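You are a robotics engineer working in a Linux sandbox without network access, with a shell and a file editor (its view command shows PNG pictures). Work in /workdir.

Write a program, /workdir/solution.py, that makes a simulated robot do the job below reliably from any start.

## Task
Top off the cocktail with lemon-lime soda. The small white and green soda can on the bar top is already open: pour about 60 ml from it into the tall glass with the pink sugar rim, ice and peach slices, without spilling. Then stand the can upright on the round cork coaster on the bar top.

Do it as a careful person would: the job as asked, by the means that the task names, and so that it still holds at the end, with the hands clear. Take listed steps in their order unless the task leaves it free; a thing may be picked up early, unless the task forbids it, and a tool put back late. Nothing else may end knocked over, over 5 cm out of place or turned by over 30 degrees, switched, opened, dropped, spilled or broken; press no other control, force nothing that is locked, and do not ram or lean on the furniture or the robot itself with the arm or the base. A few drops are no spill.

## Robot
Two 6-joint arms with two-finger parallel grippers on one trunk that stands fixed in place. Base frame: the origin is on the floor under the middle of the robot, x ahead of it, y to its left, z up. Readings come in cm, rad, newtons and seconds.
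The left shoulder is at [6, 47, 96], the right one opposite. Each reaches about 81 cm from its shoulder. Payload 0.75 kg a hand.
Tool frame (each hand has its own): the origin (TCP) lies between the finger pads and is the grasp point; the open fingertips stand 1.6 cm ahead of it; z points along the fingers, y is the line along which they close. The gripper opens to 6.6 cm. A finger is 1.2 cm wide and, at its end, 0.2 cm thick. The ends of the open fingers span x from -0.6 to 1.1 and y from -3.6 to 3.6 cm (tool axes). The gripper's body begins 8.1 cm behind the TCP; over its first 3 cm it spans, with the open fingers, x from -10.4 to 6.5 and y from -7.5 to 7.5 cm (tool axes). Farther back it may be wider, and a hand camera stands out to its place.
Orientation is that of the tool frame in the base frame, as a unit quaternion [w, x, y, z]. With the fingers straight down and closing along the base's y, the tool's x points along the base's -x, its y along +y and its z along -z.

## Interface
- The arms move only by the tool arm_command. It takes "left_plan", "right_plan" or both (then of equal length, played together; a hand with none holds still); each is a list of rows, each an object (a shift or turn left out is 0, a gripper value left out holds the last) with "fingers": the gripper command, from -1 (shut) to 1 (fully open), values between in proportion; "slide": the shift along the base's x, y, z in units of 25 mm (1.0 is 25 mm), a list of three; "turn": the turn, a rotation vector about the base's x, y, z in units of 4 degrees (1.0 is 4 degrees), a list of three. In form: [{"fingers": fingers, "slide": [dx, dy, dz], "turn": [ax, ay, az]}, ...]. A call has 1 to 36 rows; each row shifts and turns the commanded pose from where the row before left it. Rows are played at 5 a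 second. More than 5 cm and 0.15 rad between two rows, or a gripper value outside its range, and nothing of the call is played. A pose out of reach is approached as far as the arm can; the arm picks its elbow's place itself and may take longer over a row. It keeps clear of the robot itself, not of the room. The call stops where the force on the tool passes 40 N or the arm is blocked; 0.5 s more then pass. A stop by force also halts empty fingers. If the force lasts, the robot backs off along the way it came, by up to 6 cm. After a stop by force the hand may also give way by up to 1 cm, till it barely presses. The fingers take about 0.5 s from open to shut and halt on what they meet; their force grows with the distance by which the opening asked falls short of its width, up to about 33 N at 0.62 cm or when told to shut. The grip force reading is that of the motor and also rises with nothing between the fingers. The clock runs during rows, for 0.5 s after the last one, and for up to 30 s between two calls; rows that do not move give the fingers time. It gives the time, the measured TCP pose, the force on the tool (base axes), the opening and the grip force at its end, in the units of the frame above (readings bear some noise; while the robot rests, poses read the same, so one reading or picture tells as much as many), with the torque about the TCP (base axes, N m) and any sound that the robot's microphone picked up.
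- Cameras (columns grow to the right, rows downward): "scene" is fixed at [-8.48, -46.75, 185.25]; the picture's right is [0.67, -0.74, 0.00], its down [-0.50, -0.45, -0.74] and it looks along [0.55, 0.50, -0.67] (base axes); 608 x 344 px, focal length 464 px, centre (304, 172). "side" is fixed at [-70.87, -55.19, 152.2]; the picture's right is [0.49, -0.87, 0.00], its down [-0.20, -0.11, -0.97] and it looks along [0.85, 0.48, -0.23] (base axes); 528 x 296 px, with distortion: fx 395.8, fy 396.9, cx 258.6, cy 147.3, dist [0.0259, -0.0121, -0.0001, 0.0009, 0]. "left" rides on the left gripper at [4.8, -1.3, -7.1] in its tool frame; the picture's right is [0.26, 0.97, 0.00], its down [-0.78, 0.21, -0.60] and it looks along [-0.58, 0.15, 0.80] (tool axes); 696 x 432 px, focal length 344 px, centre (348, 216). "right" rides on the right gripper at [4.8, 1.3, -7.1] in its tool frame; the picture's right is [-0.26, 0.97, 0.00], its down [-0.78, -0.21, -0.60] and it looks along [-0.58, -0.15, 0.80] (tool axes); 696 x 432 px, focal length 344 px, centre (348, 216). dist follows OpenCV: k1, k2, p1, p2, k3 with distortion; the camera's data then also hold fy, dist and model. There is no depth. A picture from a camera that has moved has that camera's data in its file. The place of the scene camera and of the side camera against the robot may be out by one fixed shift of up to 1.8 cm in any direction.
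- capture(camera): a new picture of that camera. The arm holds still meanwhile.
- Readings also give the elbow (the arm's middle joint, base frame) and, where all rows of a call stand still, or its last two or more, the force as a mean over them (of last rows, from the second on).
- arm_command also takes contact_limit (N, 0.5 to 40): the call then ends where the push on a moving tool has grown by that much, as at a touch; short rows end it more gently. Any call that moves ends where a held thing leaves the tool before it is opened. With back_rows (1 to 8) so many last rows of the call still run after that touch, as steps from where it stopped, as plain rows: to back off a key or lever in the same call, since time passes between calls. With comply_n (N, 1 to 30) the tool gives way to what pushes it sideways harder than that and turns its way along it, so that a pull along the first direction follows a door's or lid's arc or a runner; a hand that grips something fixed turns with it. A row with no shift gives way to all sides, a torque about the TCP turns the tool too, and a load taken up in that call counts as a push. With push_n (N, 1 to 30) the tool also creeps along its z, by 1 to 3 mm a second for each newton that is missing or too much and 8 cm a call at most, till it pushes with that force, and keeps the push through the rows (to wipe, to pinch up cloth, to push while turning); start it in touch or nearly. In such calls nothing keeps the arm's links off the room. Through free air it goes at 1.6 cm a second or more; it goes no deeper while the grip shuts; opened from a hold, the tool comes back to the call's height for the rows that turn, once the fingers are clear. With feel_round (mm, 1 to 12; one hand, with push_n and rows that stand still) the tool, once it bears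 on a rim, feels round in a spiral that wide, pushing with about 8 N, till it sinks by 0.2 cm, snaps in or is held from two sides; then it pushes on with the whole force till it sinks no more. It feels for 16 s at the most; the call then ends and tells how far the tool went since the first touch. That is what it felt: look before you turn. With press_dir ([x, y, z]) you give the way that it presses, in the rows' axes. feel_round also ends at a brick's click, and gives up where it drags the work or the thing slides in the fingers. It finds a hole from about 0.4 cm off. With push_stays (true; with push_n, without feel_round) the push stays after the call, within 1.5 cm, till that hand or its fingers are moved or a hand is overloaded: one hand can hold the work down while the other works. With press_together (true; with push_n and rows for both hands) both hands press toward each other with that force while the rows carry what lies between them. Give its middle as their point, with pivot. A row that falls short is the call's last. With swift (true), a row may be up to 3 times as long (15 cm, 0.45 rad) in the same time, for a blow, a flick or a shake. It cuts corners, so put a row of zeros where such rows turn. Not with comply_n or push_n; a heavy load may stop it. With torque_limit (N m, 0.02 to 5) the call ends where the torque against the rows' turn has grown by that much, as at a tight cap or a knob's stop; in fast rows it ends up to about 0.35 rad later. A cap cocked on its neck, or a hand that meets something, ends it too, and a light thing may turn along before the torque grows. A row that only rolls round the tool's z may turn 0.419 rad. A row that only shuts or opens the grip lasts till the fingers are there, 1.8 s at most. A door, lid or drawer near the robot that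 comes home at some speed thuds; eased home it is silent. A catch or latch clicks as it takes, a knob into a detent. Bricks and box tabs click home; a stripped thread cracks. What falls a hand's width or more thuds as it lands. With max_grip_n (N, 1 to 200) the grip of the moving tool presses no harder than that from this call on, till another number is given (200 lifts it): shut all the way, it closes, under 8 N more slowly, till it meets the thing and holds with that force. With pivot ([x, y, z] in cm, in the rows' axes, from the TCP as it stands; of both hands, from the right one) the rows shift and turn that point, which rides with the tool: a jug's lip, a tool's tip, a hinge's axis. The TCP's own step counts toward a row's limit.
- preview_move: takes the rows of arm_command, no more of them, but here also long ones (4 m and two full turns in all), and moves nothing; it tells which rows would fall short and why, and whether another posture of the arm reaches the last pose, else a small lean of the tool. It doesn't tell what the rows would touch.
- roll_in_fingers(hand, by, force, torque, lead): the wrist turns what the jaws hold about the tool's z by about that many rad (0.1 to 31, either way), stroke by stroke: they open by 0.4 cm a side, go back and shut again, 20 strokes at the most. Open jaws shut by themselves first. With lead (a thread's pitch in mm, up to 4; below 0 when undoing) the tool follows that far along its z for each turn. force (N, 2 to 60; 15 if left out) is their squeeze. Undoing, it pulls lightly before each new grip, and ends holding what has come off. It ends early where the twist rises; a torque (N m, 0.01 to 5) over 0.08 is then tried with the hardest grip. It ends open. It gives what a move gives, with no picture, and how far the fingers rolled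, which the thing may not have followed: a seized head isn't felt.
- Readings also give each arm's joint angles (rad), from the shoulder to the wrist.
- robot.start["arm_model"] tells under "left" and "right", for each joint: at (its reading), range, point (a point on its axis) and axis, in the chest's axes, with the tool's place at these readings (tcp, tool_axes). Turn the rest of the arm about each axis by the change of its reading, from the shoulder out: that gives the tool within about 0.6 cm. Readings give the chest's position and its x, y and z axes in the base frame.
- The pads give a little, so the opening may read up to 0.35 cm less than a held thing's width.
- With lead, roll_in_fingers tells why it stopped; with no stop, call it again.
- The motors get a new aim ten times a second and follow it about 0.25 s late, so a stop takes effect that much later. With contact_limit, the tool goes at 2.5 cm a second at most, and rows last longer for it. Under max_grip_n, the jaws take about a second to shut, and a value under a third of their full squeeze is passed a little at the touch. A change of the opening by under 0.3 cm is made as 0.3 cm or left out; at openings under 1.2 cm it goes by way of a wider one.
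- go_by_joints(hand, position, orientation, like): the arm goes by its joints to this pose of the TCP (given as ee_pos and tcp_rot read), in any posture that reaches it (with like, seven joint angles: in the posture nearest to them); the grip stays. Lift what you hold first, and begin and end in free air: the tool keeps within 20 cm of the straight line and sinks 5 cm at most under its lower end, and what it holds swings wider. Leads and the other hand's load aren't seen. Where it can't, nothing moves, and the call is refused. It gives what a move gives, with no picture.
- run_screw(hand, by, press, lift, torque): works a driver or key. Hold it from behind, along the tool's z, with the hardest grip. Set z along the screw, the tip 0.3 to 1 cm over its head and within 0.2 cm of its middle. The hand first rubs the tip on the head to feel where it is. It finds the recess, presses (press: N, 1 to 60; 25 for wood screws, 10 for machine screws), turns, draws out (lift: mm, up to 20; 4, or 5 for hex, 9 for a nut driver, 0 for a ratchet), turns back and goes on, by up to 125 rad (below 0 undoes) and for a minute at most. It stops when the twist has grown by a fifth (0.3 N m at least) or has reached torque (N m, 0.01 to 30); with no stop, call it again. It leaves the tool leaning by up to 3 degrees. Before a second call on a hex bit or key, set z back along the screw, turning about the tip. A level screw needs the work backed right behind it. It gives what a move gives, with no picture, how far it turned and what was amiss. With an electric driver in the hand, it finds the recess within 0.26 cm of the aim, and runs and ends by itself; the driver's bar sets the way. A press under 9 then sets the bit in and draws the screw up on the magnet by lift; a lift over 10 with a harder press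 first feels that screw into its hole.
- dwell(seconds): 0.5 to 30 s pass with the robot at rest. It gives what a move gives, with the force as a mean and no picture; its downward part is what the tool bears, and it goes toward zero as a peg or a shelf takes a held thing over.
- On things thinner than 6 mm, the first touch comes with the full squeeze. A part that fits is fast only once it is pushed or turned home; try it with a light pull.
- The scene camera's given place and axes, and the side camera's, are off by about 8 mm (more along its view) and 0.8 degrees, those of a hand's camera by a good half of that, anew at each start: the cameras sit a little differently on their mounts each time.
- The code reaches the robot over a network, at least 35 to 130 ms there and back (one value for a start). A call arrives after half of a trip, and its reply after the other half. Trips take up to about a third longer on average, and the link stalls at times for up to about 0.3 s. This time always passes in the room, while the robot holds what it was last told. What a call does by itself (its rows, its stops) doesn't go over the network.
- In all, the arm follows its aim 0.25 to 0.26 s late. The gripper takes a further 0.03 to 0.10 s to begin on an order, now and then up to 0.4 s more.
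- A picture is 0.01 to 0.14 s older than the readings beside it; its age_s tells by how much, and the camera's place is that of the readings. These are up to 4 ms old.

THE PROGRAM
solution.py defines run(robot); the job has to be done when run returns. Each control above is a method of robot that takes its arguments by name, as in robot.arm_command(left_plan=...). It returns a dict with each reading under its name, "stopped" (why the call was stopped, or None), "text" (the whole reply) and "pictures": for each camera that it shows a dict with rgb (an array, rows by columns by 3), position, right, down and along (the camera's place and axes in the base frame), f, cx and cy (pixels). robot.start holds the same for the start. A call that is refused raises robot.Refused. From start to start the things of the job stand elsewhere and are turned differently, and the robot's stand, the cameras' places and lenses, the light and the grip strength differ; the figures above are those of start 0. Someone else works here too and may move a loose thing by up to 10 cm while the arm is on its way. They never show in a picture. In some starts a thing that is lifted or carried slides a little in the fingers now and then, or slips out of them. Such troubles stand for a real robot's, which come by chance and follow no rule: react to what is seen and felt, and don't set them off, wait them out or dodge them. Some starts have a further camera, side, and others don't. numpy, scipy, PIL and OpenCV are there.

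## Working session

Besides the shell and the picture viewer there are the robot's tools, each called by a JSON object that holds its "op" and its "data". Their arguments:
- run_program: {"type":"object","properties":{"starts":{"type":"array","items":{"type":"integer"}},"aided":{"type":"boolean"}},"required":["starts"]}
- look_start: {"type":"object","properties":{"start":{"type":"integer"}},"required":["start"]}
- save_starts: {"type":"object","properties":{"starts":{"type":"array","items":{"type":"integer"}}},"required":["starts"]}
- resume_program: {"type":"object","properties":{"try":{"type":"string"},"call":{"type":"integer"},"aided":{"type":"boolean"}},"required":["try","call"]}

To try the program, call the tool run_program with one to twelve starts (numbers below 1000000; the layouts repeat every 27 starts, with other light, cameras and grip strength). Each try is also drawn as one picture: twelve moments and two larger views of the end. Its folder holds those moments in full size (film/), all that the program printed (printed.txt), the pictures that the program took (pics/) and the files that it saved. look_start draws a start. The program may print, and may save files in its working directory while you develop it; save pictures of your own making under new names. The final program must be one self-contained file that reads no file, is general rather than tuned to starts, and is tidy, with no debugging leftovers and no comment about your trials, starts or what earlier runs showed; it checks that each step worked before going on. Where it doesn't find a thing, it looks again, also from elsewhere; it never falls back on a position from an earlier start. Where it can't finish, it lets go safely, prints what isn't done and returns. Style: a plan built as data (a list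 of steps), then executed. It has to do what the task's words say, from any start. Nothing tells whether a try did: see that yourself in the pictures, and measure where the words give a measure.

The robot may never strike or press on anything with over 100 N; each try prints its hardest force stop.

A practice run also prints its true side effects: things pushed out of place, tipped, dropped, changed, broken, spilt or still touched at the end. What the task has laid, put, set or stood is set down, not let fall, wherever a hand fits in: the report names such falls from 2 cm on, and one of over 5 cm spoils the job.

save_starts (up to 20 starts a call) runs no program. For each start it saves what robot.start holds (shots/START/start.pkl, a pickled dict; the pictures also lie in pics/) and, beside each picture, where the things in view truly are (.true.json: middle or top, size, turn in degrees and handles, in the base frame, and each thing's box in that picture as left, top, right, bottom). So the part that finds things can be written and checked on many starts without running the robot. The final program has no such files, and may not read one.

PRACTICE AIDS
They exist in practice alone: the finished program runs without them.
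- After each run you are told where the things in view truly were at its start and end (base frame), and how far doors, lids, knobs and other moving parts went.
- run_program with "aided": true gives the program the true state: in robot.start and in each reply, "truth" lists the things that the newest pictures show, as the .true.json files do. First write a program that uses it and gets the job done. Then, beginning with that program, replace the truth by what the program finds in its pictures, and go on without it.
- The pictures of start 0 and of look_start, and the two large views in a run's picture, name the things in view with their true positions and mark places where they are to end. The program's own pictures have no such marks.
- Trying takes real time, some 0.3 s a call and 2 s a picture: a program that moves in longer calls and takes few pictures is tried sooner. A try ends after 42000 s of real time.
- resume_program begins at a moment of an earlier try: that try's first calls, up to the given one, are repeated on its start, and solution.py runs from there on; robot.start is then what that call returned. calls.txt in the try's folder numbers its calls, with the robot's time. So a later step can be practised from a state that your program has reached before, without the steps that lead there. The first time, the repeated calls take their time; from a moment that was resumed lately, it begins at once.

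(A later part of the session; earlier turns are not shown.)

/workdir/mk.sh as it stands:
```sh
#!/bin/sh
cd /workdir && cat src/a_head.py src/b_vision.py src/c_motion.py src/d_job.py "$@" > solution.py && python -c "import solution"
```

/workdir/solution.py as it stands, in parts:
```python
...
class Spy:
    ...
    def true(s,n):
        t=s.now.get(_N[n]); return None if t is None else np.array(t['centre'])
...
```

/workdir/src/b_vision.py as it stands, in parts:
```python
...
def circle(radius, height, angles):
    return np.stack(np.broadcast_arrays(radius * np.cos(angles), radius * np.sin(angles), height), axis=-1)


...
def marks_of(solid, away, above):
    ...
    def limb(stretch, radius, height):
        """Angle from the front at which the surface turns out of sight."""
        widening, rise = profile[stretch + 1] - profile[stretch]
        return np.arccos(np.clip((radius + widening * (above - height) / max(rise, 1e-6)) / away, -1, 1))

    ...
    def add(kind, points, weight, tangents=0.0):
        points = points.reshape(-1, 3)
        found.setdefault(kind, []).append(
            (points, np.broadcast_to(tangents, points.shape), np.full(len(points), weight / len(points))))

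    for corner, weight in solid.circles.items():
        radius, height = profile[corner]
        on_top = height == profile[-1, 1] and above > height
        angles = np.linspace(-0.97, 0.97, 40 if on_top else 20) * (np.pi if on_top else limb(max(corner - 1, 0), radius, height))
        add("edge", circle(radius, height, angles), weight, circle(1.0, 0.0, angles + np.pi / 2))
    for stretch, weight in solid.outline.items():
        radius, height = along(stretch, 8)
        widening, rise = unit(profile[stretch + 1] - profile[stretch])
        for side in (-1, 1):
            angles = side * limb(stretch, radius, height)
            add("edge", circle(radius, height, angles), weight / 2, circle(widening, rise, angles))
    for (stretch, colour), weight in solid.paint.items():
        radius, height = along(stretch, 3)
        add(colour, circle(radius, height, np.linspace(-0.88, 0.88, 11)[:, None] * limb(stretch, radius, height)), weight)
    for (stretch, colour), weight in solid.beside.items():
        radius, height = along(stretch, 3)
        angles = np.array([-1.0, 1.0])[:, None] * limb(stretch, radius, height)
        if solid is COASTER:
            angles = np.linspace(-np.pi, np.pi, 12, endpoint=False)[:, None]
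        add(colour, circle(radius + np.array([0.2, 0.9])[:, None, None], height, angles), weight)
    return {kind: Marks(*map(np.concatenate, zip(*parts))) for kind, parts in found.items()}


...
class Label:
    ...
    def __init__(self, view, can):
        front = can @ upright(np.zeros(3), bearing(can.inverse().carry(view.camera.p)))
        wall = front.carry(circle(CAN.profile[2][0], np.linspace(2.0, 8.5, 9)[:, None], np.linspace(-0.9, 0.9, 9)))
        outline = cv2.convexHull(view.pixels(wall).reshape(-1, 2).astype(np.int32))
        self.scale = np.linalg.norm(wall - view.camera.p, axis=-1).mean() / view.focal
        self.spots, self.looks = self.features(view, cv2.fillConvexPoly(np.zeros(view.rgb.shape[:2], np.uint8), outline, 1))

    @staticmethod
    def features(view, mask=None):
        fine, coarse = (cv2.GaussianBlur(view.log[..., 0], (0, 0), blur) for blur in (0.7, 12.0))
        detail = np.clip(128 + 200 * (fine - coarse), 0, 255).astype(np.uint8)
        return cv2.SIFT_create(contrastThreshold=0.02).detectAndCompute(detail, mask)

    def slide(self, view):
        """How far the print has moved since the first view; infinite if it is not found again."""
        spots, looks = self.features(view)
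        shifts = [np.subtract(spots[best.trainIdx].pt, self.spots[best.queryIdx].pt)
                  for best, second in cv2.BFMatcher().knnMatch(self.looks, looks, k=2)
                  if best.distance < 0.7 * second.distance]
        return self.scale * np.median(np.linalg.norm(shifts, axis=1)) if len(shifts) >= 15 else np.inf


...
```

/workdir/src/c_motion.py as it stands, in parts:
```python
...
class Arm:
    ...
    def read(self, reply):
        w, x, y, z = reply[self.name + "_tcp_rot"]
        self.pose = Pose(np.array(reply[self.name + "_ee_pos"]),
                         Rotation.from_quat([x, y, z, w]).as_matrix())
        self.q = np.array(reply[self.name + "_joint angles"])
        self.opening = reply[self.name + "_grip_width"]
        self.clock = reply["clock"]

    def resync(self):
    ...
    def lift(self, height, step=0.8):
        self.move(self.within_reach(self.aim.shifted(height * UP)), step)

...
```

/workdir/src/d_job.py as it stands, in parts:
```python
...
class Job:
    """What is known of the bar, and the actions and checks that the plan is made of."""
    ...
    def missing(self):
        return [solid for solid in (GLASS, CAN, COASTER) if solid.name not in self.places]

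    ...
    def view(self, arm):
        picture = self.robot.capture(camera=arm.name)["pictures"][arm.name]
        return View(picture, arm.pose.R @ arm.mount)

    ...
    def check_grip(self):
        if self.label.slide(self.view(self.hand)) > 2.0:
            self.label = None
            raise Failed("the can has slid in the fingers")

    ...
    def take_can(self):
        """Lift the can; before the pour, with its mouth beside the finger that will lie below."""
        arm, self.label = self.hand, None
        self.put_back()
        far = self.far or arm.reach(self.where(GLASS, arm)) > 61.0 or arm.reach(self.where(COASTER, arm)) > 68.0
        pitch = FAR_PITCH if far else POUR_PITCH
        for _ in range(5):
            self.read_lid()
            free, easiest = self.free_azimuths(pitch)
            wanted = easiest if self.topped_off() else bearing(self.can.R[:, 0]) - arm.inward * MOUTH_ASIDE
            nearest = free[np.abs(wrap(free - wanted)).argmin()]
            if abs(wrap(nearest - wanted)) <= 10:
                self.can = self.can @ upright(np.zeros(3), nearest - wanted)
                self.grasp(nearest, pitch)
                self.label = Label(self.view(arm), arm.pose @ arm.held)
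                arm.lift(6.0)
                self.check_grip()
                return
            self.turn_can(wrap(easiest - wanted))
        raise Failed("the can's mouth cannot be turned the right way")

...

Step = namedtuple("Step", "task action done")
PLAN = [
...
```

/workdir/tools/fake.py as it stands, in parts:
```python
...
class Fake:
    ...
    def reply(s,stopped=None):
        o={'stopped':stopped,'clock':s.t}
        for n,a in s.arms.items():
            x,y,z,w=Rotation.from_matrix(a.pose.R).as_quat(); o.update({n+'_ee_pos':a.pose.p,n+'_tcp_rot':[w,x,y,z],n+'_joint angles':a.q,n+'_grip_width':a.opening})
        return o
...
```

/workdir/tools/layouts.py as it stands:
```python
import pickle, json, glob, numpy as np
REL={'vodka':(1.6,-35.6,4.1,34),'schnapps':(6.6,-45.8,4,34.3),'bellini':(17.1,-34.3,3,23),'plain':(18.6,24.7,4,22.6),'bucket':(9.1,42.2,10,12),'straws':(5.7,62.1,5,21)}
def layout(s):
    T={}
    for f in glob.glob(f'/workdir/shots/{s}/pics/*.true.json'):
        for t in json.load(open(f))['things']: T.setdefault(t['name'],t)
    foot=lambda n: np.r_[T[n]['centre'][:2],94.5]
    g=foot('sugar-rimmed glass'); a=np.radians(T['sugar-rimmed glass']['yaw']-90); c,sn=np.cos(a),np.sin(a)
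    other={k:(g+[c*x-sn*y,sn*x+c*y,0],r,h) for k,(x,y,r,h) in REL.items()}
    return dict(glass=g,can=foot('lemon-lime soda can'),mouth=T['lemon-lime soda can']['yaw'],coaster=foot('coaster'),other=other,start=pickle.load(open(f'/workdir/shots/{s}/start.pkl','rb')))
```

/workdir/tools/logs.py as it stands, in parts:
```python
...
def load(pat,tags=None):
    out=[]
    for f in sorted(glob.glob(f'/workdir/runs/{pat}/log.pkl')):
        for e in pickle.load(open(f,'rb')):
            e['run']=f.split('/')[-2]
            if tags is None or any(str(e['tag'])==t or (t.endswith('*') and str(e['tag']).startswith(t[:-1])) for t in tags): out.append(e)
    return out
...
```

```bash
cd /workdir && sed -n 40,195p src/d_job.py; cat src/dev_log.py; ls runs | tail -30; ls tools
```

```text
        self.far = False      # something proved to be out of reach, so a flatter grip is needed
        self.taken = None     # pose of the hand when it took the can
        self.label = None     # the look of the can in a good grip
        self.towards = None   # heading of the pour
        self.tilt = 0.0       # of the can over the glass
        self.steepest = 0.0   # the most it has been tilted
        self.poured = 0.0
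        self.placed = False   # the can was seen to stand on the coaster

    # ---- checks

    def missing(self):
        return [solid for solid in (GLASS, CAN, COASTER) if solid.name not in self.places]

    def holds(self):
        return self.hand.held is not None

    def holds_well(self):
        return self.holds() and self.label is not None

    def topped_off(self):
        return self.poured >= AMOUNT - 5.0

    def hands_clear(self):
        return not self.holds() and all(gap(arm.pose, arm.rest)[0] < 5.0 for arm in (self.hand, self.eye))

    # ---- getting about

    def where(self, solid, arm):
        return self.places[solid.name] + arm.offset

    def obstacles(self, arm, can=True):
        other = self.eye if arm is self.hand else self.hand
        balls = [other.balls(other.q)]
        if "glass" in self.places:
            balls.append(ball_row(*self.where(GLASS, arm) + np.outer((2.0, 21.0), UP), 4.2))
        if can and "can" in self.places and not self.holds():
            balls.append(ball_row(*self.where(CAN, arm) + np.outer((2.5, 7.5), UP), 3.4))
        return np.vstack(balls)

    def travel(self, arm, goal):
        if max(gap(arm.aim, goal)) > 0.1:
            path = arm.route(goal, self.obstacles(arm))
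            if path is None:
                raise Failed("the %s arm has no clear way" % arm.name)
            arm.follow(path)

    def face(self, arm, target, viewpoints, angle):
        """Go to the first clear viewpoint; the target then shows between the fingers, angle degrees off their line."""
        lens = LENS * (1.0, arm.inward, 1.0)
        ray = unit(pitched(-angle) @ UP - (0.0, 0.14 * arm.inward, 0.0))
        for turn, distance, dip in viewpoints:
            pose = hand_pose(target, arm.radial(target) - arm.inward * turn, dip + angle)
            pose = pose.shifted(-pose.R @ (lens + distance * ray))
            path = arm.reach(pose.p) > 18.0 and arm.route(pose, self.obstacles(arm))
            if path and arm.clearance(arm.chain.trace(path, arm.q)[-1:], self.obstacles(arm)) > 6.0:
                arm.follow(path)
                arm.settle(1.0, 2)
                return
        raise Failed("the %s arm has no clear viewpoint" % arm.name)

    def clear_hands(self):
        for arm in (self.eye, self.hand):
            if arm.held is None:
                self.travel(arm, arm.rest)

    # ---- looking

    def view(self, arm):
        picture = self.robot.capture(camera=arm.name)["pictures"][arm.name]
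        return View(picture, arm.pose.R @ arm.mount)

    def seek(self, view, solid, arm=None):
        """Best pose and score of a thing near its mapped place, or anywhere if it has none.
        An arm's camera is not quite where it is read, so its height and lean are left free."""
        place = self.places.get(solid.name)
        middle, spread, depth = (WORK_MIDDLE, WORK_SPREAD, 3.0) if place is None else (place, (14.0, 14.0), 8.0)
        if arm is None:
            return view.find(solid, upright(middle), (*spread, 0.0))
        return view.find(solid, upright(middle + arm.offset), (*spread, depth), 4.0)

    def note(self, solid, foot):
        self.places[solid.name] = np.r_[foot[:2], BAR]

    def survey(self, solids):
        """Map what the scene camera shows of the solids; returns those."""
        view, shown = View(self.robot.capture(camera="scene")["pictures"]["scene"]), []
        for solid in solids:
            pose, score = self.seek(view, solid)
            unmoved = solid.name in self.places and span(pose.p - self.places[solid.name]) < 0.7
            if score > FAR_SCORE[solid.name] * (0.7 if unmoved else 1.0):
                self.note(solid, pose.p)
                shown.append(solid)
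        return shown

    def look_over(self, arm, target):
        """Map what a hand's camera shows of the bar; what the scene camera shows too gives the arm's offset."""
        self.face(arm, target + 7.0 * UP, BAR_VIEWS, 30)
        view, anchors = self.view(arm), self.survey([GLASS, CAN, COASTER])
        solids = [COASTER, GLASS] if self.holds() else [COASTER, CAN, GLASS]
        for solid in sorted(solids, key=lambda solid: solid not in anchors):
            pose, score = self.seek(view, solid, arm)
            if score > NEAR_SCORE[solid.name] and solid in anchors:
                arm.offset = pose.p - self.places[solid.name]
            elif score > NEAR_SCORE[solid.name]:
                self.note(solid, pose.p - arm.offset)

    def find_things(self):
        """Map the things with the scene camera and from each free hand, and choose the hand to pour."""
        self.survey(self.missing())
        for arm in (self.eye, self.hand):
            if arm.held is None:
                self.look_over(arm, np.mean(list(self.places.values()) or [WORK_MIDDLE], axis=0))
                for aside in (-22.0, 22.0):
                    if self.missing():
                        self.look_over(arm, WORK_MIDDLE + (-8.0, arm.inward * aside, 0.0))
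                self.travel(arm, arm.rest)
        if self.missing():
            raise Failed("the %s is not in sight" % self.missing()[0].name)
        if not self.holds():
            self.hand, self.eye = sorted((self.hand, self.eye),
                                         key=lambda arm: max(map(arm.reach, self.places.values())))

    def sight(self, arm, solid, point, viewpoints, angle):
        """Find a thing from close by, following it if it was moved; returns the view and its pose."""
        for first in (0, 0, 1, 2):
            expected = self.where(solid, arm)
            self.face(arm, expected + point, viewpoints[first:], angle)
            view, anchors = self.view(arm), self.survey([GLASS] if solid is GLASS else [GLASS, solid])
            pose, score = self.seek(view, solid, arm)
            if score > NEAR_SCORE[solid.name]:
                near = span(pose.p - expected) < 4.0
                if solid in anchors or (near and arm is self.eye):
                    arm.offset = pose.p - self.places[solid.name]
                self.note(solid, pose.p - arm.offset)
                if near:
                    return view, pose
        del self.places[solid.name]
        raise Failed("the %s is not where it was" % solid.name)

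    def check_grip(self):
        if self.label.slide(self.view(self.hand)) > 2.0:
            self.label = None
            raise Failed("the can has slid in the fingers")

    def watch(self, view, solid, standing, point, spread, gain):
        """Find the held can by a standing thing, and take what a point of the can is out into the
        arm's offset. Returns the size of that error."""
        arm = self.hand
        self.check_grip()
        seen, score = view.find(solid, standing, (3.0, 3.0, 1.0), 1.0)
        if score < 0.8 * NEAR_SCORE[solid.name] or span(seen.p - standing.p) > 1.5:
            raise Failed("the %s is not where it was" % solid.name)
        frame, felt = standing @ upright(-self.where(solid, arm)), arm.pose @ arm.held
        can, score = view.find(CAN, frame @ felt, (spread,) * 3, 4.0)
        if score < 0.65 and self.tilt > 0.0:    # the finger and its shade hide the can; the readings have to do


# ---- development only
import pickle as _pk, traceback as _tb
np.set_printoptions(precision=2, suppress=True, linewidth=160)
_N={'can':'lemon-lime soda can','glass':'sugar-rimmed glass','coaster':'coaster'}
class Spy:
    def __init__(s, robot):
        s._r = robot; s.start = robot.start; s.Refused = robot.Refused; s.log = []; s.tag = ''; s.last = robot.start; s.n = 0; s.notes = {}
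        s.truth = {t['name']: t for t in robot.start.get('truth', [])}; s.now={}; s.out=open('dev.txt','w')
    def say(s,*a): print(s.n,*a,file=s.out,flush=True)
    def __getattr__(s, name):
        f = getattr(s._r, name)
        def call(**k):
            o = f(**k); s.n += 1
            if name == 'capture':
                s.now = {t['name']: t for t in o.get('truth', []) if t['name'] in _N.values()}
                s.truth.update(s.now)
                s.log.append(dict(tag=s.tag, n=s.n, cam=k['camera'], pic=o['pictures'][k['camera']], truth=s.now, notes=dict(s.notes), fits=[],
                                  read={a: b for a, b in s.last.items() if a not in ('pictures', 'text', 'truth', 'arm_model')}))
            elif 'clock' in o:
                s.last = o
                odd = [l for l in o['text'].split('\n') if not l.startswith(('left', 'right', 'chest', 'clock','stops so'))]
                if odd or o['stopped']: s.say('  CALL', o['stopped'], odd)
            return o
        return call
    def save(s): _pk.dump(s.log, open('log.pkl', 'wb'))
    def true(s,n):
        t=s.now.get(_N[n]); return None if t is None else np.array(t['centre'])
def instrument(spy):
    def tagged(cls,name):
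        f=getattr(cls,name)
        def g(self,*a,**k):
            old=spy.tag; spy.tag=name; spy.say('>',name,*[round(float(x),1) for x in a if isinstance(x,(int,float))])
            try: return f(self,*a,**k)
            except Failed as e: spy.say('  FAILED',name,e); raise
            finally: spy.tag=old
        setattr(cls,name,g)
    for n in ('find_things','look_over','read_lid','grasp','turn_can','take_can','let_go','approach_glass','line_up','pour','stand_on_coaster','clear_hands','recover','put_back'):
        if hasattr(Job,n): tagged(Job,n)
    PLAN[:]=[x._replace(action=getattr(Job,x.action.__name__)) for x in PLAN]
    init=View.__init__
    def i(self,*a):
        init(self,*a); self.entry=spy.log[-1]
    View.__init__=i
    find=View.find
    def f(self,solid,guess,spread,sway=0.):
        p,sc=find(self,solid,guess,spread,sway); T=self.entry['truth'].get(_N[solid.name]); t=T and np.array(T['centre']); mid=p.carry(UP*solid.profile[-1][1]/2)
        self.entry['fits'].append((solid.name,tuple(p),sc,tuple(guess),spread,sway,tuple(self.camera)))
        spy.say('  ',self.entry['cam'],solid.name,'%.2f'%sc,'moved',p.p-guess.p,'lean %.0f'%lean(p.R[:,2]),*([] if t is None else ['err',mid-t,'tilt',T['tilt']])); return p,sc
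    View.find=f
    mouth=View.mouth
    def m(self,can):
        r=mouth(self,can); y=YAWS[r.argmax()]; spy.say('   mouth %.0f lead %.2f'%(wrap(y),r.max()-r[np.abs(wrap(YAWS-y))>25].max()),self.entry['truth'].get(_N['can'],{}).get('yaw')); return r
    View.mouth=m
    lv=Gauge.level
    def l(self,view,lowest):
        r=lv(self,view,lowest); view.entry['wall']=self.wall
        now,marks=view.sample(view.log,self.wall),[]
        for wall in (now,now-self.before):
            for shade,contrast in ((wall[...,0],0.03),(wall[...,0]-wall[...,1],0.01)):
                dip=gaussian_filter1d(shade,7.0,axis=0)-gaussian_filter1d(shade,2.0,axis=0); marks.append(np.tanh(uniform_filter1d(dip,3,axis=1)/contrast).mean(axis=1))
        E=np.mean(marks,0); H=self.HEIGHTS; i=E.argmax()
        spy.say('   LEVEL',r and round(r,2),'best %.2f (%.2f, next %.2f)'%(H[i],E[i],E[np.abs(H-H[i])>.45].max())); return r
    Gauge.level=l
    me=View.mount_error
    def e(self,tool):
        r=me(self,tool); spy.say('   mount',r[0],'%.2f'%r[1]); return r
    View.mount_error=e
    td=Arm.touch_down
    def t(self):
        z=self.aim.p[2]; l=self.pose.p[2]-z
        try: td(self)
        finally: spy.say('   touch sank %.1f lag %.2f -> %.2f'%(z-self.aim.p[2],l,self.pose.p[2]-self.aim.p[2]),spy.last[self.name+'_contact_force'])
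    Arm.touch_down=t
    lk=Label.slide
    def k(self,view):
        r=lk(self,view); spy.say('   label %.2f'%r); return r
    Label.slide=k
    gr=Arm.grip
    def g(self,x):
        gr(self,x); spy.say('   grip',x,self.opening,self.pose.p-self.aim.p)
    Arm.grip=g
def checkpoint(j,name,**more):
    r=j.robot; j.robot=j.hand.robot=j.eye.robot=None
    def plain(x):
        if isinstance(x,Pose): return ('POSE',x.p,x.R)
        if isinstance(x,(Job,Arm,Chain)): return ('OBJ',type(x).__name__,{k:plain(v) for k,v in x.__dict__.items()})
        return x
    _pk.dump((plain(j),{k:plain(v) for k,v in more.items()}),open(name+'.ck','wb')); j.robot=j.hand.robot=j.eye.robot=r; print('checkpoint',name,'after call',r.n)
def restore(robot,path):
    def real(x):
        if isinstance(x,tuple) and len(x) and isinstance(x[0],str) and x[0]=='POSE': return Pose(x[1],x[2])
        if isinstance(x,tuple) and len(x) and isinstance(x[0],str) and x[0]=='OBJ':
            o=object.__new__(globals()[x[1]]); o.__dict__.update({k:real(v) for k,v in x[2].items()}); return o
        return x
    j,more=_pk.load(open(path,'rb')); j=real(j); j.robot=j.hand.robot=j.eye.robot=robot; return j,{k:real(v) for k,v in more.items()}
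_watch=Job.watch
def _w(self,view,solid,standing,point,spread,gain):
    A=self.hand; felt=A.pose@A.held; rel=felt.carry(4.95*UP)-self.where(solid,A)
    spy=self.robot; t,g=spy.true('can'),spy.true(solid.name); r=_watch(self,view,solid,standing,point,spread,gain)
    if t is not None and g is not None:
        true=t-g+solid.profile[-1][1]/2*UP
        spy.say('   WATCH tilt %.0f seen %.1f true err'%(self.tilt,r),true-rel,'->',true-((A.pose@A.held).carry(4.95*UP)-self.where(solid,A)),'grip %.1f/%.1f'%(A.held.inverse().p[2],np.linalg.norm(A.pose.p-t)),'F %.0f'%np.linalg.norm(spy.last[A.name+'_contact_force']),'elb %.2f'%A.q[3])
    return r
Job.watch=_w

_run=run
DUMP=False
def run(robot):
    spy=Spy(robot); instrument(spy)
    if DUMP:
        soc=Job.stand_on_coaster
        def d(j): dump(j); soc(j)
        PLAN[3]=PLAN[3]._replace(action=d)
    try: _run(spy)
    except Exception: _tb.print_exc()
    finally: spy.save(); print('calls',spy.n,'clock',spy.last['clock'])
024_start90
025_start30
025_start39
025_start44
026_start35
026_start41
026_start42
026_start47
027_start33
027_start41
027_start46
027_start47
027_start8
027_start90
028_start41
028_start52
028_start71
028_start90
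029_start200
029_start201
029_start202
029_start203
029_start204
029_start205
029_start206
029_start207
029_start208
029_start209
029_start210
029_start41
brief.sh
crop.py
crops.py
fake.py
fake2.py
grid.py
held.pkl
layouts.py
logs.py
lv.py
lv2.py
mask_left.npy
mask_right.npy
mk_lab.py
mont.py
show.py
summ.py
t1.py
t_aim.py
t_clear.py
t_depth.py
t_depth2.py
t_depth3.py
t_fits.py
t_glass.py
t_hand.py
t_head.py
t_held.py
t_held2.py
t_held3.py
t_held4.py
t_held5.py
t_lab.py
t_lab2.py
t_lab3.py
t_lay.py
t_own.py
t_pourview.py
t_scores.py
t_seek.py
t_slid.py
t_stream.py
t_stress.py
t_stress2.py
t_survey.py
t_tune.py
t_unwrap.py
t_unwrap2.py
vis.py
```

```bash
cd /workdir && grep -v "scene\|mouth" runs/029_start204/dev.txt | cut -c1-220 | sed -n 1,120p; cat runs/029_start204/printed.txt; ls runs/029_start204
```

```text
0 > find_things
1 > look_over
4    left coaster 0.94 moved [1.63 1.05 0.51] lean 2 err [-0.61 -0.29  0.51] tilt 0
4    left glass 1.22 moved [0.32 2.21 0.55] lean 2 err [0.3  0.68 1.03] tilt 0
4    left can 0.80 moved [ -7.39 -33.27  -0.18] lean 7 err [ 2.59 -0.99  0.89] tilt 0
5 > look_over
8    right coaster 0.56 moved [ 6.82  6.27 -4.62] lean 8 err [ 4.61  4.94 -4.62] tilt 0
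8    right glass 1.22 moved [-6.37 -4.32  3.85] lean 4 err [-0.85 -1.21 -0.81] tilt 0
8    right can 1.12 moved [-4.05  1.73 -0.01] lean 2 err [-2.41 -0.34 -0.73] tilt 0
9 > take_can
9 > put_back
9 > read_lid
12    right can 1.11 moved [1.15 0.31 0.68] lean 2 err [-1.3  -0.03 -0.04] tilt 0
15    right can 1.08 moved [0.08 0.4  0.34] lean 2 err [-1.2   0.35 -0.38] tilt 0
15 > grasp -53.5 30.0
18    mount [ 0.97  0.45 -0.03] 0.81
18    right can 1.26 moved [ 0.98 -0.84  0.25] lean 2 err [-0.38 -0.49 -0.13] tilt 0
21    right can 1.22 moved [ 0.23 -0.    0.21] lean 2 err [-0.21 -0.44  0.08] tilt 0
23    right can 1.06 moved [-0.05  0.09  0.04] lean 2 err [-0.2  -0.35  0.11] tilt 0
25    grip -1 5.36 [-0.12  0.03  0.04]
28    label 1.89
28 > pour
28 > line_up
29 > approach_glass
33    left glass 1.25 moved [ 0.96 -0.25 -0.62] lean 2 err [1.4  0.24 0.42] tilt 0
33 > approach_glass
35    label 2.37
35   FAILED line_up the can has slid in the fingers
35   FAILED pour the can has slid in the fingers
35 > recover
36 > take_can
36 > put_back
52    touch sank 6.0 lag 0.20 -> 1.07 [-0.7, -1.1, 14.8]
52 > let_go
53    grip 1 6.59 [-0.17 -0.17  0.22]
55 > read_lid
58    right can 1.07 moved [1.41 0.72 0.93] lean 2 err [-0.17 -0.04  0.21] tilt 0
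58 > grasp -54.9 30.0
61    mount [-0.02 -0.01 -0.02] 0.84
61    right can 1.25 moved [-0.01 -0.3  -0.33] lean 2 err [-0.34 -0.4  -0.12] tilt 0
63    right can 1.26 moved [ 0.22 -0.12  0.16] lean 2 err [-0.19 -0.47  0.04] tilt 0
65    right can 1.08 moved [ 0.09 -0.21  0.05] lean 2 err [-0.14 -0.53  0.09] tilt 0
67    grip -1 5.34 [-0.27  0.04 -0.04]
70    label 1.46
70 > pour
70 > line_up
71 > approach_glass
72   CALL stopped in row 11 (right hand): the held thing left the tool; the commanded pose is now the measured one ['heard: thud', 'stopped in row 11 (right hand): the held thing left the tool; the commanded pose is now 
72   FAILED approach_glass the can slipped out of the fingers
72   FAILED line_up the can slipped out of the fingers
72   FAILED pour the can slipped out of the fingers
72 > recover
72 > let_go
73    grip 1 6.57 [ 0.    0.   -0.01]
75 > take_can
75 > put_back
75 > read_lid
79    right can 0.46 moved [ 5.5  10.48 -1.25] lean 3 err [8.05 3.11 0.95] tilt 90
82    right can 0.42 moved [ 2.55  7.77 -0.37] lean 6 err [5.03 0.64 1.82] tilt 90
85    right can 0.45 moved [10.24  8.24 -4.04] lean 1 err [12.92  0.5  -1.82] tilt 90
88    right can 0.44 moved [-2.41  7.15  7.33] lean 3 err [ 0.04 -0.36  9.54] tilt 90
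88   FAILED read_lid the can is not where it was
88   FAILED take_can the can is not where it was
88 > recover
88 > find_things
89 > look_over
92    left coaster 1.00 moved [-1.23 -2.01 -0.02] lean 2 err [-0.58 -0.34  0.43] tilt 0
92    left glass 1.27 moved [0.31 1.76 0.47] lean 2 err [0.52 0.47 0.86] tilt 0
92    left can 0.50 moved [ -0.81 -47.86  -1.29] lean 0 err [ 12.94 -23.09   1.66] tilt 90
92 > look_over
95    left coaster 0.94 moved [ 0.1  -1.34 -0.  ] lean 1 err [-0.15  0.08  0.89] tilt 0
95    left glass 1.18 moved [0.59 1.54 0.55] lean 2 err [1.04 0.7  1.42] tilt 0
95    left can 0.39 moved [18.14 23.15  2.43] lean 5 err [32.7  48.5   5.91] tilt 90
95 > look_over
98    left coaster 0.26 moved [ 3.87 -3.36 -7.94] lean 2 err [ 4.3  -1.76 -6.49] tilt 0
98    left glass 0.66 moved [-1.65  0.03 -0.85] lean 2 err [-0.8   0.97  0.56] tilt 0
98    left can 0.51 moved [ -3.38 -46.58  -1.24] lean 4 err [ 10.9  -21.89   2.24] tilt 90
99 > look_over
102    right coaster 0.94 moved [ 0.72 -1.38  0.06] lean 3 err [ 0.37 -0.    0.22] tilt 0
102    right glass 0.99 moved [ 8.78  5.45 -4.92] lean 5 err [10.38  3.56 -4.76] tilt 0
102    right can 0.41 moved [18.03 11.81 -1.19] lean 5 err [32.11 35.35  1.06] tilt 90
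102 > look_over
105    right coaster 0.10 moved [ 1.12 -7.51 -7.47] lean 2 err [ 1.47 -7.52 -7.25] tilt 0
105    right glass 1.21 moved [-0.42  0.78 -0.33] lean 3 err [ 0.72 -1.08 -0.15] tilt 0
105    right can 0.42 moved [ 20.81 -35.39   2.71] lean 3 err [ 34.77 -11.54   4.65] tilt 90
105 > look_over
108    right coaster 0.98 moved [-0.81 -1.2   0.14] lean 2 err [-0.88 -0.48  0.04] tilt 0
108    right glass 0.44 moved [ 1.72  0.94 -2.92] lean 3 err [ 1.69 -1.06 -2.92] tilt 0
108    right can 0.44 moved [-16.94  27.36  -3.  ] lean 2 err [-3.61 50.11 -0.92] tilt 90
109   FAILED find_things the can is not in sight
109 > recover
109 > find_things
110 > look_over
113    left coaster 1.00 moved [-1.02 -1.91 -0.96] lean 2 err [-0.59 -0.29  0.49] tilt 0
113    left glass 1.29 moved [0.36 1.78 0.51] lean 2 err [0.39 0.65 0.96] tilt 0
113    left can 0.49 moved [ -1.66 -46.56  -0.87] lean 1 err [ 12.23 -21.64   2.17] tilt 90
113 > look_over
116    left coaster 0.95 moved [-0.01 -1.31  0.03] lean 1 err [-0.24  0.18  1.02] tilt 0
116    left glass 1.19 moved [0.47 2.13 0.61] lean 2 err [0.73 0.97 1.6 ] tilt 0
116    left can 0.39 moved [  8.84 -38.06   2.8 ] lean 1 err [ 22.99 -12.44   6.48] tilt 90
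116 > look_over
119    left coaster 0.24 moved [ 3.92 -4.11 -7.84] lean 4 err [ 4.16 -1.84 -6.21] tilt 0
119    left glass 0.66 moved [-1.58 -0.13 -0.61] lean 3 err [-1.15  1.24  0.98] tilt 0
119    left can 0.46 moved [ 24.74 -36.13   2.14] lean 5 err [ 38.71 -10.23   5.8 ] tilt 90
120 > look_over
123    right coaster 0.92 moved [1.07 0.1  0.45] lean 3 err [ 0.19 -0.38  0.49] tilt 0
123    right glass 1.00 moved [ 8.65  5.52 -4.52] lean 4 err [ 9.73  3.21 -4.08] tilt 0
123    right can 0.45 moved [14.5   9.45  0.97] lean 6 err [37.02 38.26 -1.04] tilt 90
123 > look_over
126    right coaster 0.11 moved [ -5.24 -10.97  -6.03] lean 2 err [  3.59  -5.81 -10.07] tilt 0
126    right glass 1.24 moved [-9.12 -4.98  4.15] lean 3 err [ 0.48 -1.3   0.08] tilt 0
126    right can 0.43 moved [ 20.38 -35.15   2.8 ] lean 2 err [ 34.18 -11.82   4.97] tilt 90
126 > look_over
129    right coaster 0.98 moved [-0.71 -0.7   0.05] lean 2 err [-0.98 -0.51  0.17] tilt 0
129    right glass 0.46 moved [ 2.04  0.98 -3.07] lean 3 err [ 1.86 -1.05 -2.93] tilt 0
129    right can 0.43 moved [-16.77  27.52  -2.98] lean 3 err [-3.64 50.1  -0.77] tilt 90
130   FAILED find_things the can is not in sight
130 > recover
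130 > find_things
131 > look_over
Setback: the can has slid in the fingers.
Setback: the can slipped out of the fingers.
Setback: the can is not where it was.
Setback: the can is not in sight.
Setback: the can is not in sight.
Setback: the can is not in sight.
Setback: the can is not in sight.
Setback: the can is not in sight.
Setback: the can is not in sight.
Setback: the can is not in sight.
Setback: the can is not in sight.
Setback: the can is not in sight.
About 0 ml of soda are in the glass.
Not done: find the glass, the can and the coaster; take the can; pour 60 ml into the glass; stand the can on the coaster; clear the hands.
calls 277 clock 748.0
calls.txt
dev.txt
film
film.png
log.pkl
pics
printed.txt
solution.py
```

```bash
cd /workdir && for d in runs/02[4-9]_*; do echo -n "$d: "; grep -a "label\|slipped\|left the tool\| grip -1" $d/dev.txt 2>/dev/null | awk '{ if ($2=="label") printf "%s ",$3; else if ($2=="grip") printf "[G%.2f] ",$4; else printf "(SLIP) "}'; echo; done
```

```text
runs/024_start117: [G5.38] 
runs/024_start144: [G5.35] 
runs/024_start171: [G5.36] 
runs/024_start36: [G5.40] 
runs/024_start63: [G5.41] 
runs/024_start90: [G5.34] (SLIP) 
runs/025_start30: [G5.28] (SLIP) 
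runs/025_start39: [G5.39] [G5.40] 
runs/025_start44: [G5.37] [G5.35] 
runs/026_start35: [G5.25] [G5.19] [G5.10] [G5.17] [G5.21] 
runs/026_start41: [G5.32] [G5.36] [G5.36] [G5.40] [G5.43] 
runs/026_start42: [G5.42] [G5.42] [G5.38] [G5.50] [G5.50] 
runs/026_start47: [G5.31] (SLIP) [G5.33] [G5.29] [G5.38] [G5.40] 
runs/027_start33: [G5.33] 0.97 0.09 [G5.29] 0.95 0.30 [G5.31] 0.97 0.92 0.91 0.89 0.84 0.83 0.82 0.79 0.75 0.74 0.72 0.72 0.71 0.73 0.73 0.75 0.74 0.73 0.73 0.07 [G5.28] 0.95 0.90 0.89 0.88 
runs/027_start41: [G5.55] 0.80 0.52 0.50 [G5.43] 0.97 
runs/027_start46: [G5.42] [G5.41] 0.94 0.85 0.85 0.80 0.80 0.81 0.80 0.81 0.79 0.78 0.79 0.78 0.78 0.78 0.77 0.76 0.77 0.78 0.78 0.87 0.87 0.87 
runs/027_start47: [G4.98] [G5.40] 0.94 (SLIP) (SLIP) (SLIP) (SLIP) [G5.38] 0.95 0.83 0.82 0.83 0.80 0.78 0.75 0.69 0.67 0.65 0.65 0.65 0.64 0.39 [G5.29] 0.96 0.85 0.86 0.86 0.80 0.69 0.68 0.67 0.65 0.64 0.64 0.67 0.67 0.67 0.67 0.67 0.66 0.80 0.78 0.79 
runs/027_start8: [G5.26] 0.97 0.89 0.89 0.85 0.82 0.81 0.81 0.81 0.81 0.82 0.81 0.81 0.80 0.80 0.80 0.80 0.81 0.82 0.85 0.85 0.85 
runs/027_start90: [G5.31] 0.36 [G5.31] 0.96 0.93 0.91 0.88 0.79 0.79 0.76 0.75 0.76 0.77 0.78 0.78 0.78 0.79 0.79 0.80 0.78 0.77 0.76 0.75 0.51 0.50 [G5.37] 0.07 [G5.40] 0.94 0.31 [G5.43] 0.94 0.92 0.88 0.91 
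runs/028_start41: [G5.36] inf [G5.36] 0.00 0.60 1.25 [G5.28] 0.00 0.25 0.27 0.28 0.23 0.26 0.28 0.33 0.33 0.33 0.30 0.61 0.62 0.37 0.36 0.37 0.36 0.36 0.36 0.43 0.70 0.91 0.72 0.85 0.79 1.24 [G5.28] 0.00 0.48 0.48 0.54 0.48 0.52 0.47 0.67 0.52 0.49 0.55 0.84 0.42 0.94 0.45 0.43 0.43 1.07 0.47 0.52 inf 
runs/028_start52: [G5.41] [G5.41] [G5.37] 0.01 0.02 0.02 0.03 0.03 0.04 0.04 0.05 0.05 0.05 0.06 0.06 0.06 0.06 0.06 0.07 0.07 0.07 0.07 0.06 0.09 0.09 0.09 
runs/028_start71: [G5.35] 0.01 0.01 0.01 0.02 0.02 0.02 0.02 0.02 0.03 0.03 0.03 0.03 0.03 0.03 0.03 0.03 0.03 0.04 0.04 0.04 0.04 0.04 0.04 0.04 0.04 0.04 0.40 0.40 0.39 
runs/028_start90: [G5.37] 0.01 (SLIP) (SLIP) (SLIP) (SLIP) 
runs/029_start200: [G5.31] 0.00 0.01 0.02 0.02 0.03 0.03 0.03 0.04 0.04 0.04 0.04 0.04 0.04 0.04 0.05 0.04 0.04 0.05 0.05 0.06 0.06 0.06 
runs/029_start201: [G5.51] [G5.37] 0.01 0.02 0.02 0.03 0.04 0.04 0.05 0.05 0.05 0.05 0.06 0.06 0.06 0.06 0.06 0.07 0.06 0.07 0.07 0.08 0.08 0.09 
runs/029_start202: [G5.40] [G5.44] 0.00 0.00 0.00 0.00 0.00 0.00 0.00 0.00 0.00 0.00 0.01 0.01 0.01 0.01 0.01 0.01 0.01 0.01 0.01 0.01 0.01 0.01 0.01 0.01 0.01 
runs/029_start203: [G5.52] [G5.28] 0.00 0.01 0.01 0.02 0.02 0.02 0.03 0.03 0.03 0.03 0.03 0.03 0.03 0.03 0.03 0.03 0.04 0.03 0.04 0.04 0.04 0.04 0.04 0.04 
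runs/029_start204: [G5.36] 1.89 2.37 [G5.34] 1.46 (SLIP) (SLIP) (SLIP) (SLIP) 
runs/029_start205: [G5.46] [G5.32] inf [G5.43] [G5.32] 0.01 0.42 0.43 0.40 0.40 0.41 0.43 0.42 0.42 0.43 0.45 0.45 0.45 0.44 0.44 0.42 0.41 0.36 0.39 0.43 0.43 0.42 
runs/029_start206: [G5.34] 0.01 0.01 0.01 0.01 0.01 0.02 0.01 0.01 0.02 0.02 0.02 0.02 0.02 0.02 0.02 0.02 0.02 0.02 0.02 0.01 0.02 0.02 0.02 
runs/029_start207: [G5.42] [G5.27] 0.00 0.01 0.01 0.01 0.01 0.01 0.01 0.02 0.02 0.02 0.02 0.02 0.02 0.02 0.02 0.02 0.02 0.02 0.02 0.02 0.02 0.02 0.02 
runs/029_start208: [G5.42] [G5.47] inf [G5.47] 0.00 0.41 1.02 1.03 1.03 1.03 1.03 1.03 1.05 1.05 1.05 1.01 1.08 1.07 1.03 1.04 1.01 1.03 1.04 1.32 1.38 
runs/029_start209: [G5.45] [G5.35] 0.00 0.01 0.02 0.03 0.03 0.03 0.04 0.04 0.04 0.05 0.05 0.05 0.06 0.05 0.05 0.05 0.05 0.05 0.05 0.19 0.19 0.19 
runs/029_start210: [G5.44] [G5.44] [G5.33] 0.13 0.80 0.79 0.80 0.78 0.77 0.77 0.76 0.78 0.78 1.32 inf [G5.33] 0.01 0.02 0.02 0.02 0.03 0.03 0.04 0.04 0.04 0.04 0.04 0.03 0.03 0.04 0.04 0.04 0.16 0.16 0.16 
runs/029_start41: [G5.59] 0.00 0.45 0.44 0.44 0.43 0.44 0.43 0.45 0.45 0.47 0.46 0.46 0.45 0.44 0.44 0.43 0.42 0.40 0.41 0.41 2.25 [G5.36] 0.00 0.00 0.01 0.01 
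```

```bash
cd /workdir && for d in 024_start90 025_start30 026_start47 027_start47 028_start90 029_start204; do echo == $d; grep -a -B3 -A8 "left the tool" runs/$d/dev.txt | cut -c1-170 | grep -av scene | head -14; grep -a "tilt [1-9][0-9]*$" runs/$d/dev.txt | tail -1 | cut -c1-150; done; ls runs/028_start90/film; cat exp/dump.py; cat tools/summ.py
```

```text
== 024_start90
31    left can 1.10 moved [-0.43  2.68 -4.57] lean 13 err [-2.63 -0.88 -2.38] tilt 12
== 025_start30
18    left can 1.17 moved [ 0.27 -0.26  0.44] lean 1 err [1.68 1.42 0.28] tilt 0
21    left can 1.19 moved [0.09 0.01 0.02] lean 1 err [1.74 1.42 0.3 ] tilt 0
24    grip -1 5.28 [ 0.11 -0.07 -0.03]
27   CALL stopped in row 7 (left hand): the held thing left the tool; the commanded pose is now the measured one ['stopped in row 7 (left hand): the held thing left the t
== 026_start47
18    right can 1.10 moved [ 0.2  -0.36 -0.01] lean 3 err [ 0.   -0.32 -0.01] tilt 0
21    right can 1.16 moved [-0.06  0.12  0.01] lean 2 err [-0.02 -0.32  0.01] tilt 0
24    grip -1 5.31 [0.08 0.07 0.01]
28   CALL stopped in row 12 (right hand): the held thing left the tool; the commanded pose is now the measured one ['heard: thud', 'stopped in row 12 (right hand): the he
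28 > recover
28 > let_go
29    grip 1 6.59 [ 0.05 -0.05  0.08]
31 > read_lid
34    right can 1.01 moved [0.82 0.21 0.23] lean 1 err [-0.25  0.86  0.21] tilt 0
34    mouth -12 lead 0.31 -15.0
== 027_start47
51 > line_up
52 > approach_glass
53   CALL stopped in row 7 (right hand): the held thing left the tool; the commanded pose is now the measured one ['stopped in row 7 (right hand): the held thing left the
53   FAILED approach_glass the can slipped out of the fingers
53   FAILED line_up the can slipped out of the fingers
53   FAILED pour the can slipped out of the fingers
53 > recover
53 > let_go
54    grip 1 6.59 [ 0.02 -0.03  0.02]
56 > take_can
56 > put_back
266    left can 1.10 moved [-0.06  0.18  0.08] lean 1 err [-0.33 -1.19  1.44] tilt 2
== 028_start90
27 > line_up
28 > approach_glass
29   CALL stopped in row 9 (right hand): the held thing left the tool; the commanded pose is now the measured one ['heard: thud', 'stopped in row 9 (right hand): the held
29   FAILED approach_glass the can slipped out of the fingers
29   FAILED line_up the can slipped out of the fingers
29   FAILED pour the can slipped out of the fingers
29 > recover
29 > let_go
30    grip 1 6.6 [-0.01  0.   -0.01]
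32 > take_can
32 > put_back
193    right can 0.44 moved [24.73 30.54  2.51] lean 4 err [20.97 46.57  3.9 ] tilt 90
== 029_start204
70 > line_up
71 > approach_glass
72   CALL stopped in row 11 (right hand): the held thing left the tool; the commanded pose is now the measured one ['heard: thud', 'stopped in row 11 (right hand): the he
72   FAILED approach_glass the can slipped out of the fingers
72   FAILED line_up the can slipped out of the fingers
72   FAILED pour the can slipped out of the fingers
72 > recover
72 > let_go
73    grip 1 6.57 [ 0.    0.   -0.01]
75 > take_can
75 > put_back
276    right can 0.45 moved [-17.31  27.4   -2.99] lean 3 err [-3.66 50.27 -1.17] tilt 90
00_0s.png
01_54s.png
02_100s.png
03_143s.png
04_215s.png
05_280s.png
06_340s.png
07_394s.png
08_447s.png
09_470s.png
10_501s.png
11_528s.png
def dump(j):
    A=j.hand; g=j.where(GLASS,A); spot=A.around(A.radial(g),A.reach(g)-16,116)
    az=A.radial(spot)+A.inward*60
    def pose(th):
        R=yawed(az)@pitched(th); return Pose(spot-R@LIP,R)@A.held.inverse()
    j.travel(A,pose(0).shifted(4*UP)); A.move(pose(20))
    A.follow([pose(th) for th in range(22,126,2)]); j.robot.dwell(seconds=10); j.robot.capture(camera='scene'); print('dump tilt',j.robot.truth[_N['can']]['tilt'])
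import sys,glob,re,numpy as np
for run in sorted(glob.glob('/workdir/runs/%s*/dev.txt'%sys.argv[1]),key=lambda r:int(r.split('start')[1].split('/')[0])):
    t=open(run).read()
    W=[(int(m[1]),np.array(m[2].split(),float)) for m in re.finditer(r'WATCH tilt (\d+) .*true err \[(.*?)\] ->',t)]
    e=[np.hypot(*x[:2]) for k,x in W if k>22]; z=[x[2] for k,x in W if k>0]
    lab=[float(x) for x in re.findall(r'label (\S+)',t)]
    lv=re.findall(r'LEVEL (\d\S*) best \S+ \((\S+),',t); non=[float(x) for x in re.findall(r'LEVEL None best \S+ \((\S+),',t)]
    lean=[int(x) for x in re.findall(r'(?:left|right) glass 1\.\d+ .*?lean (\d+)',t)]
    F=[float(x) for x in re.findall(r' F (\d+) ',t)]
    on=re.search(r'LEVEL \d.*?WATCH tilt (\d+)',t,re.S)
    print(run.split('/')[-2],'turns',t.count('> turn_can'),'err %.1f z %.1f'%(max(e,default=0),min(z,default=0)),'slide %.1f'%max(lab,default=0),'lean',max(lean,default=0),'F',max(F,default=0),'tilt',on and on[1],max([k for k,x in W],default=0),'lv',' '.join(a for a,b in lv),'weak',min([b for a,b in lv],default=0),'none',max(non,default=0))
```

View /workdir/runs/028_start90/film.png

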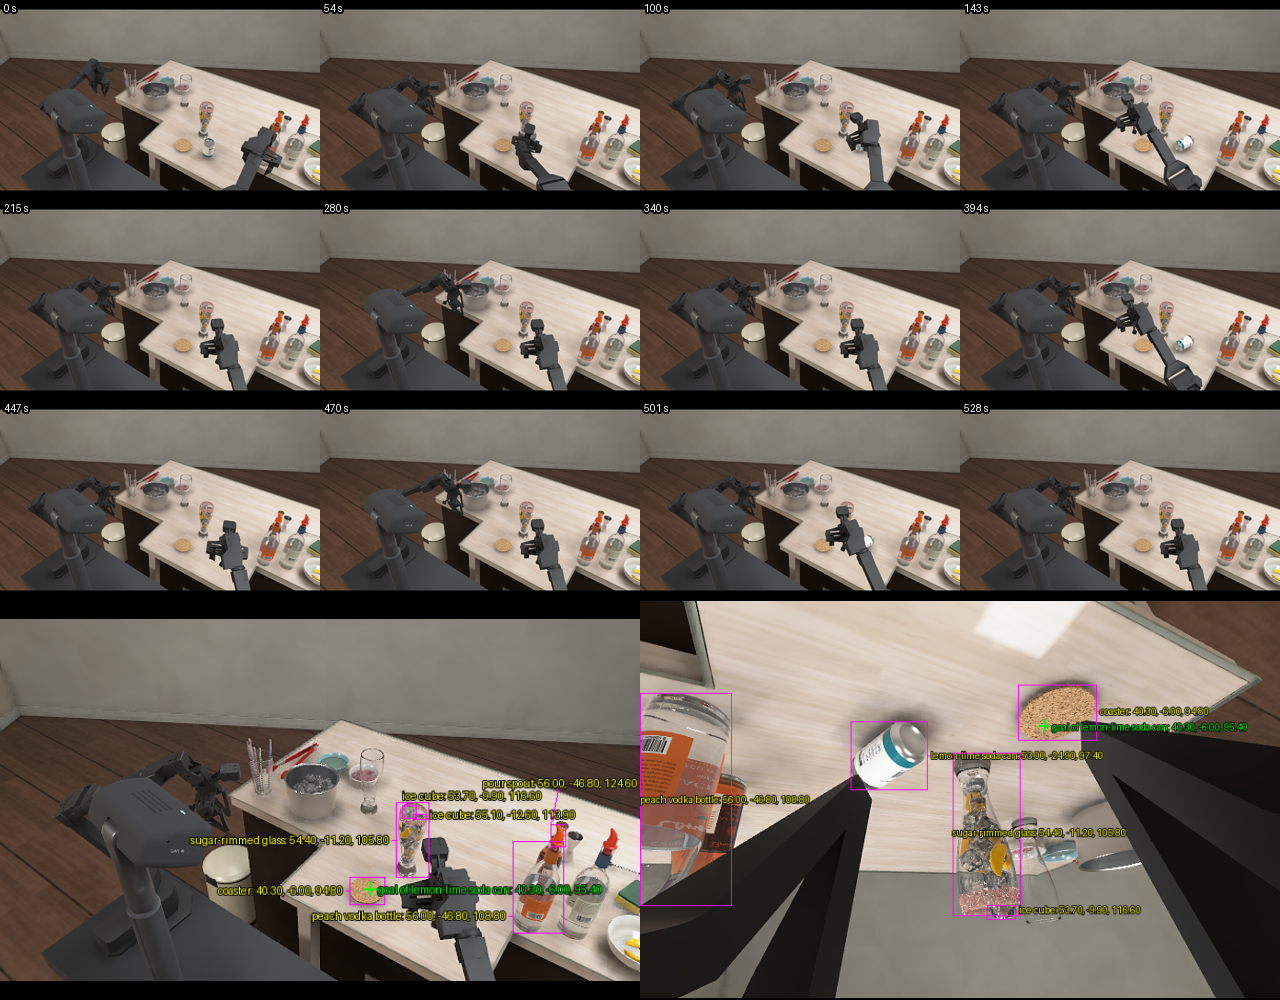

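```bash
cd /workdir && python - <<'E'
import re
def sub(path, old, new):
    t=open(path).read(); assert t.count(old)==1,(path,old,t.count(old)); open(path,'w').write(t.replace(old,new))
b,c,d='src/b_vision.py','src/c_motion.py','src/d_job.py'
sub(c,'''        self.clock = reply["clock"]\n''','')
sub(b,'''        angles = np.linspace(-0.97, 0.97, 40 if on_top else 20) * (np.pi if on_top else limb(max(corner - 1, 0), radius, height))
''','''        shown = np.pi if on_top else limb(max(corner - 1, 0), radius, height)
        angles = np.linspace(-0.97, 0.97, 40 if on_top else 20) * shown
''')
sub(b,'''        add(colour, circle(radius, height, np.linspace(-0.88, 0.88, 11)[:, None] * limb(stretch, radius, height)), weight)
''','''        angles = np.linspace(-0.88, 0.88, 11)[:, None] * limb(stretch, radius, height)
        add(colour, circle(radius, height, angles), weight)
''')
sub(b,'''        self.spots, self.looks = self.features(view, cv2.fillConvexPoly(np.zeros(view.rgb.shape[:2], np.uint8), outline, 1))
''','''        mask = cv2.fillConvexPoly(np.zeros(view.rgb.shape[:2], np.uint8), outline, 1)
        self.spots, self.looks = self.features(view, mask)
''')
sub(b,'''        spots, looks = self.features(view)
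''','''        spots, looks = self.features(view)
        if min(len(spots), len(self.spots)) < 2:
            return np.inf
''')
sub(d,'''    def check_grip(self):
        if self.label.slide(self.view(self.hand)) > 2.0:
''','''    def check_grip(self, allowed=2.0):
        if self.label.slide(self.view(self.hand)) > allowed:
''')
sub(d,'''                arm.lift(6.0)
                self.check_grip()
''','''                arm.lift(6.0)
                self.check_grip(1.2)
''')
t=open(d).read()
i=t.index('Step = namedtuple')
t=t[:i]+'''Step = namedtuple("Step", "task action done attempts")
PLAN = [
    Step("find the glass, the can and the coaster", Job.find_things, Job.knows_places, 4),
    Step("take the can", Job.take_can, Job.has_can, 12),
    Step("pour 60 ml into the glass", Job.pour, Job.topped_off, 10),
    Step("stand the can on the coaster", Job.stand_on_coaster, Job.is_placed, 8),
    Step("clear the hands", Job.clear_hands, Job.hands_clear, 3),
]


def attempt(job, action):
    """Do an action; returns whether it went through."""
    try:
        action(job)
        return True
    except (Failed, job.robot.Refused) as trouble:
        print("Setback: %s." % trouble)
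        return False


def run(robot):
    """Always work on the first step whose check fails, so that what is undone is done again."""
    job, tried = Job(robot), Counter()

    def undone():
        return [step for step in PLAN if not step.done(job)]

    while undone():
        step = undone()[0]
        if tried[step] == step.attempts:
            attempt(job, Job.put_back)
            attempt(job, Job.clear_hands)
            print("Not done: %s." % "; ".join(step.task for step in undone()))
            break
        tried[step] += 1
        if not attempt(job, step.action):
            attempt(job, Job.recover)
    print("About %.0f ml of soda are in the glass." % job.poured)
'''
open(d,'w').write(t)
sub(d,'''    def holds(self):
        return self.hand.held is not None

    def holds_well(self):
        return self.holds() and self.label is not None
''','''    def knows_places(self):
        return not self.missing()

    def holds(self):
        return self.hand.held is not None

    def has_can(self):
        """The can is in a good grip, or needs none any more."""
        return self.placed or (self.holds() and self.label is not None)
''')
sub(d,'''    def hands_clear(self):
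''','''    def is_placed(self):
        return self.placed

    def hands_clear(self):
''')
E
./mk.sh && awk 'length>120 {print FILENAME": "FNR": "length}' solution.py; python -m pyflakes solution.py 2>&1 | head; grep -n "holds_well\|ATTEMPTS" -r src tools/*.py | head
python - <<'E'
import glob,json
z=[]
for f in glob.glob('/workdir/shots/*/pics/*scene.true.json'):
    J=json.load(open(f)); J=J if isinstance(J,list) else J.get('things',J)
    for t in J:
        if t['name']=='coaster': z.append(t['centre'][2])
print(len(z),min(z),max(z))
E
```

```text
python3.13: No module named pyflakes
80 94.8 94.8
```

```bash
cd /workdir && python - <<'E'
import ast,re
src=open('solution.py').read(); tree=ast.parse(src)
names=set()
for n in ast.walk(tree):
    if isinstance(n,(ast.FunctionDef,ast.ClassDef)): names.add(n.name)
    if isinstance(n,ast.Name) and isinstance(n.ctx,ast.Store): names.add(n.id)
    if isinstance(n,ast.Attribute) and isinstance(n.ctx,ast.Store): names.add(n.attr)
    if isinstance(n,ast.alias): names.add(n.asname or n.name)
for x in sorted(names):
    if len(re.findall(r'\b%s\b'%re.escape(x),src))<2: print('unused',x)
E
cd tools && (time python fake.py 0 2>&1 | tail -30)
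```

```text
unused __matmul__
0 r 144s off 0.0 T T rel136 d32 | elbow 0.69(look_o) bar 1.79(let_go) 
2 r 142s off 0.0 lco- T T rel136 d32 | elbow 0.58(look_o) 
4 r 143s off 0.0 T T rel134 d32 |  
6 r 115s off 0.0 T rel136 d32 |  
8 l 100s off 0.0 rel136 d33 | elbow 0.55(stand_) arm 4.79(stand_) bar 1.79(let_go) glass 3.28(pour) 
10 r 144s off 0.0 T T rel136 d32 |  
12 r 118s off 0.0 T rel136 d32 |  
14 r 98s off 0.0 rel136 d32 | elbow 0.68(approa) 
16 r 121s off 0.0 T rel136 d32 |  
18 r 118s off 0.0 T rel136 d32 |  
20 r 121s off 0.0 T rel136 d32 |  
22 r 121s off 0.0 T rel136 d32 |  
24 r 97s off 0.0 rel136 d32 |  
26 r 117s off 0.0 T rel136 d32 | glass 3.27(turn_c) 
real	0m49.014s
user	0m46.042s
sys	0m0.171s
```

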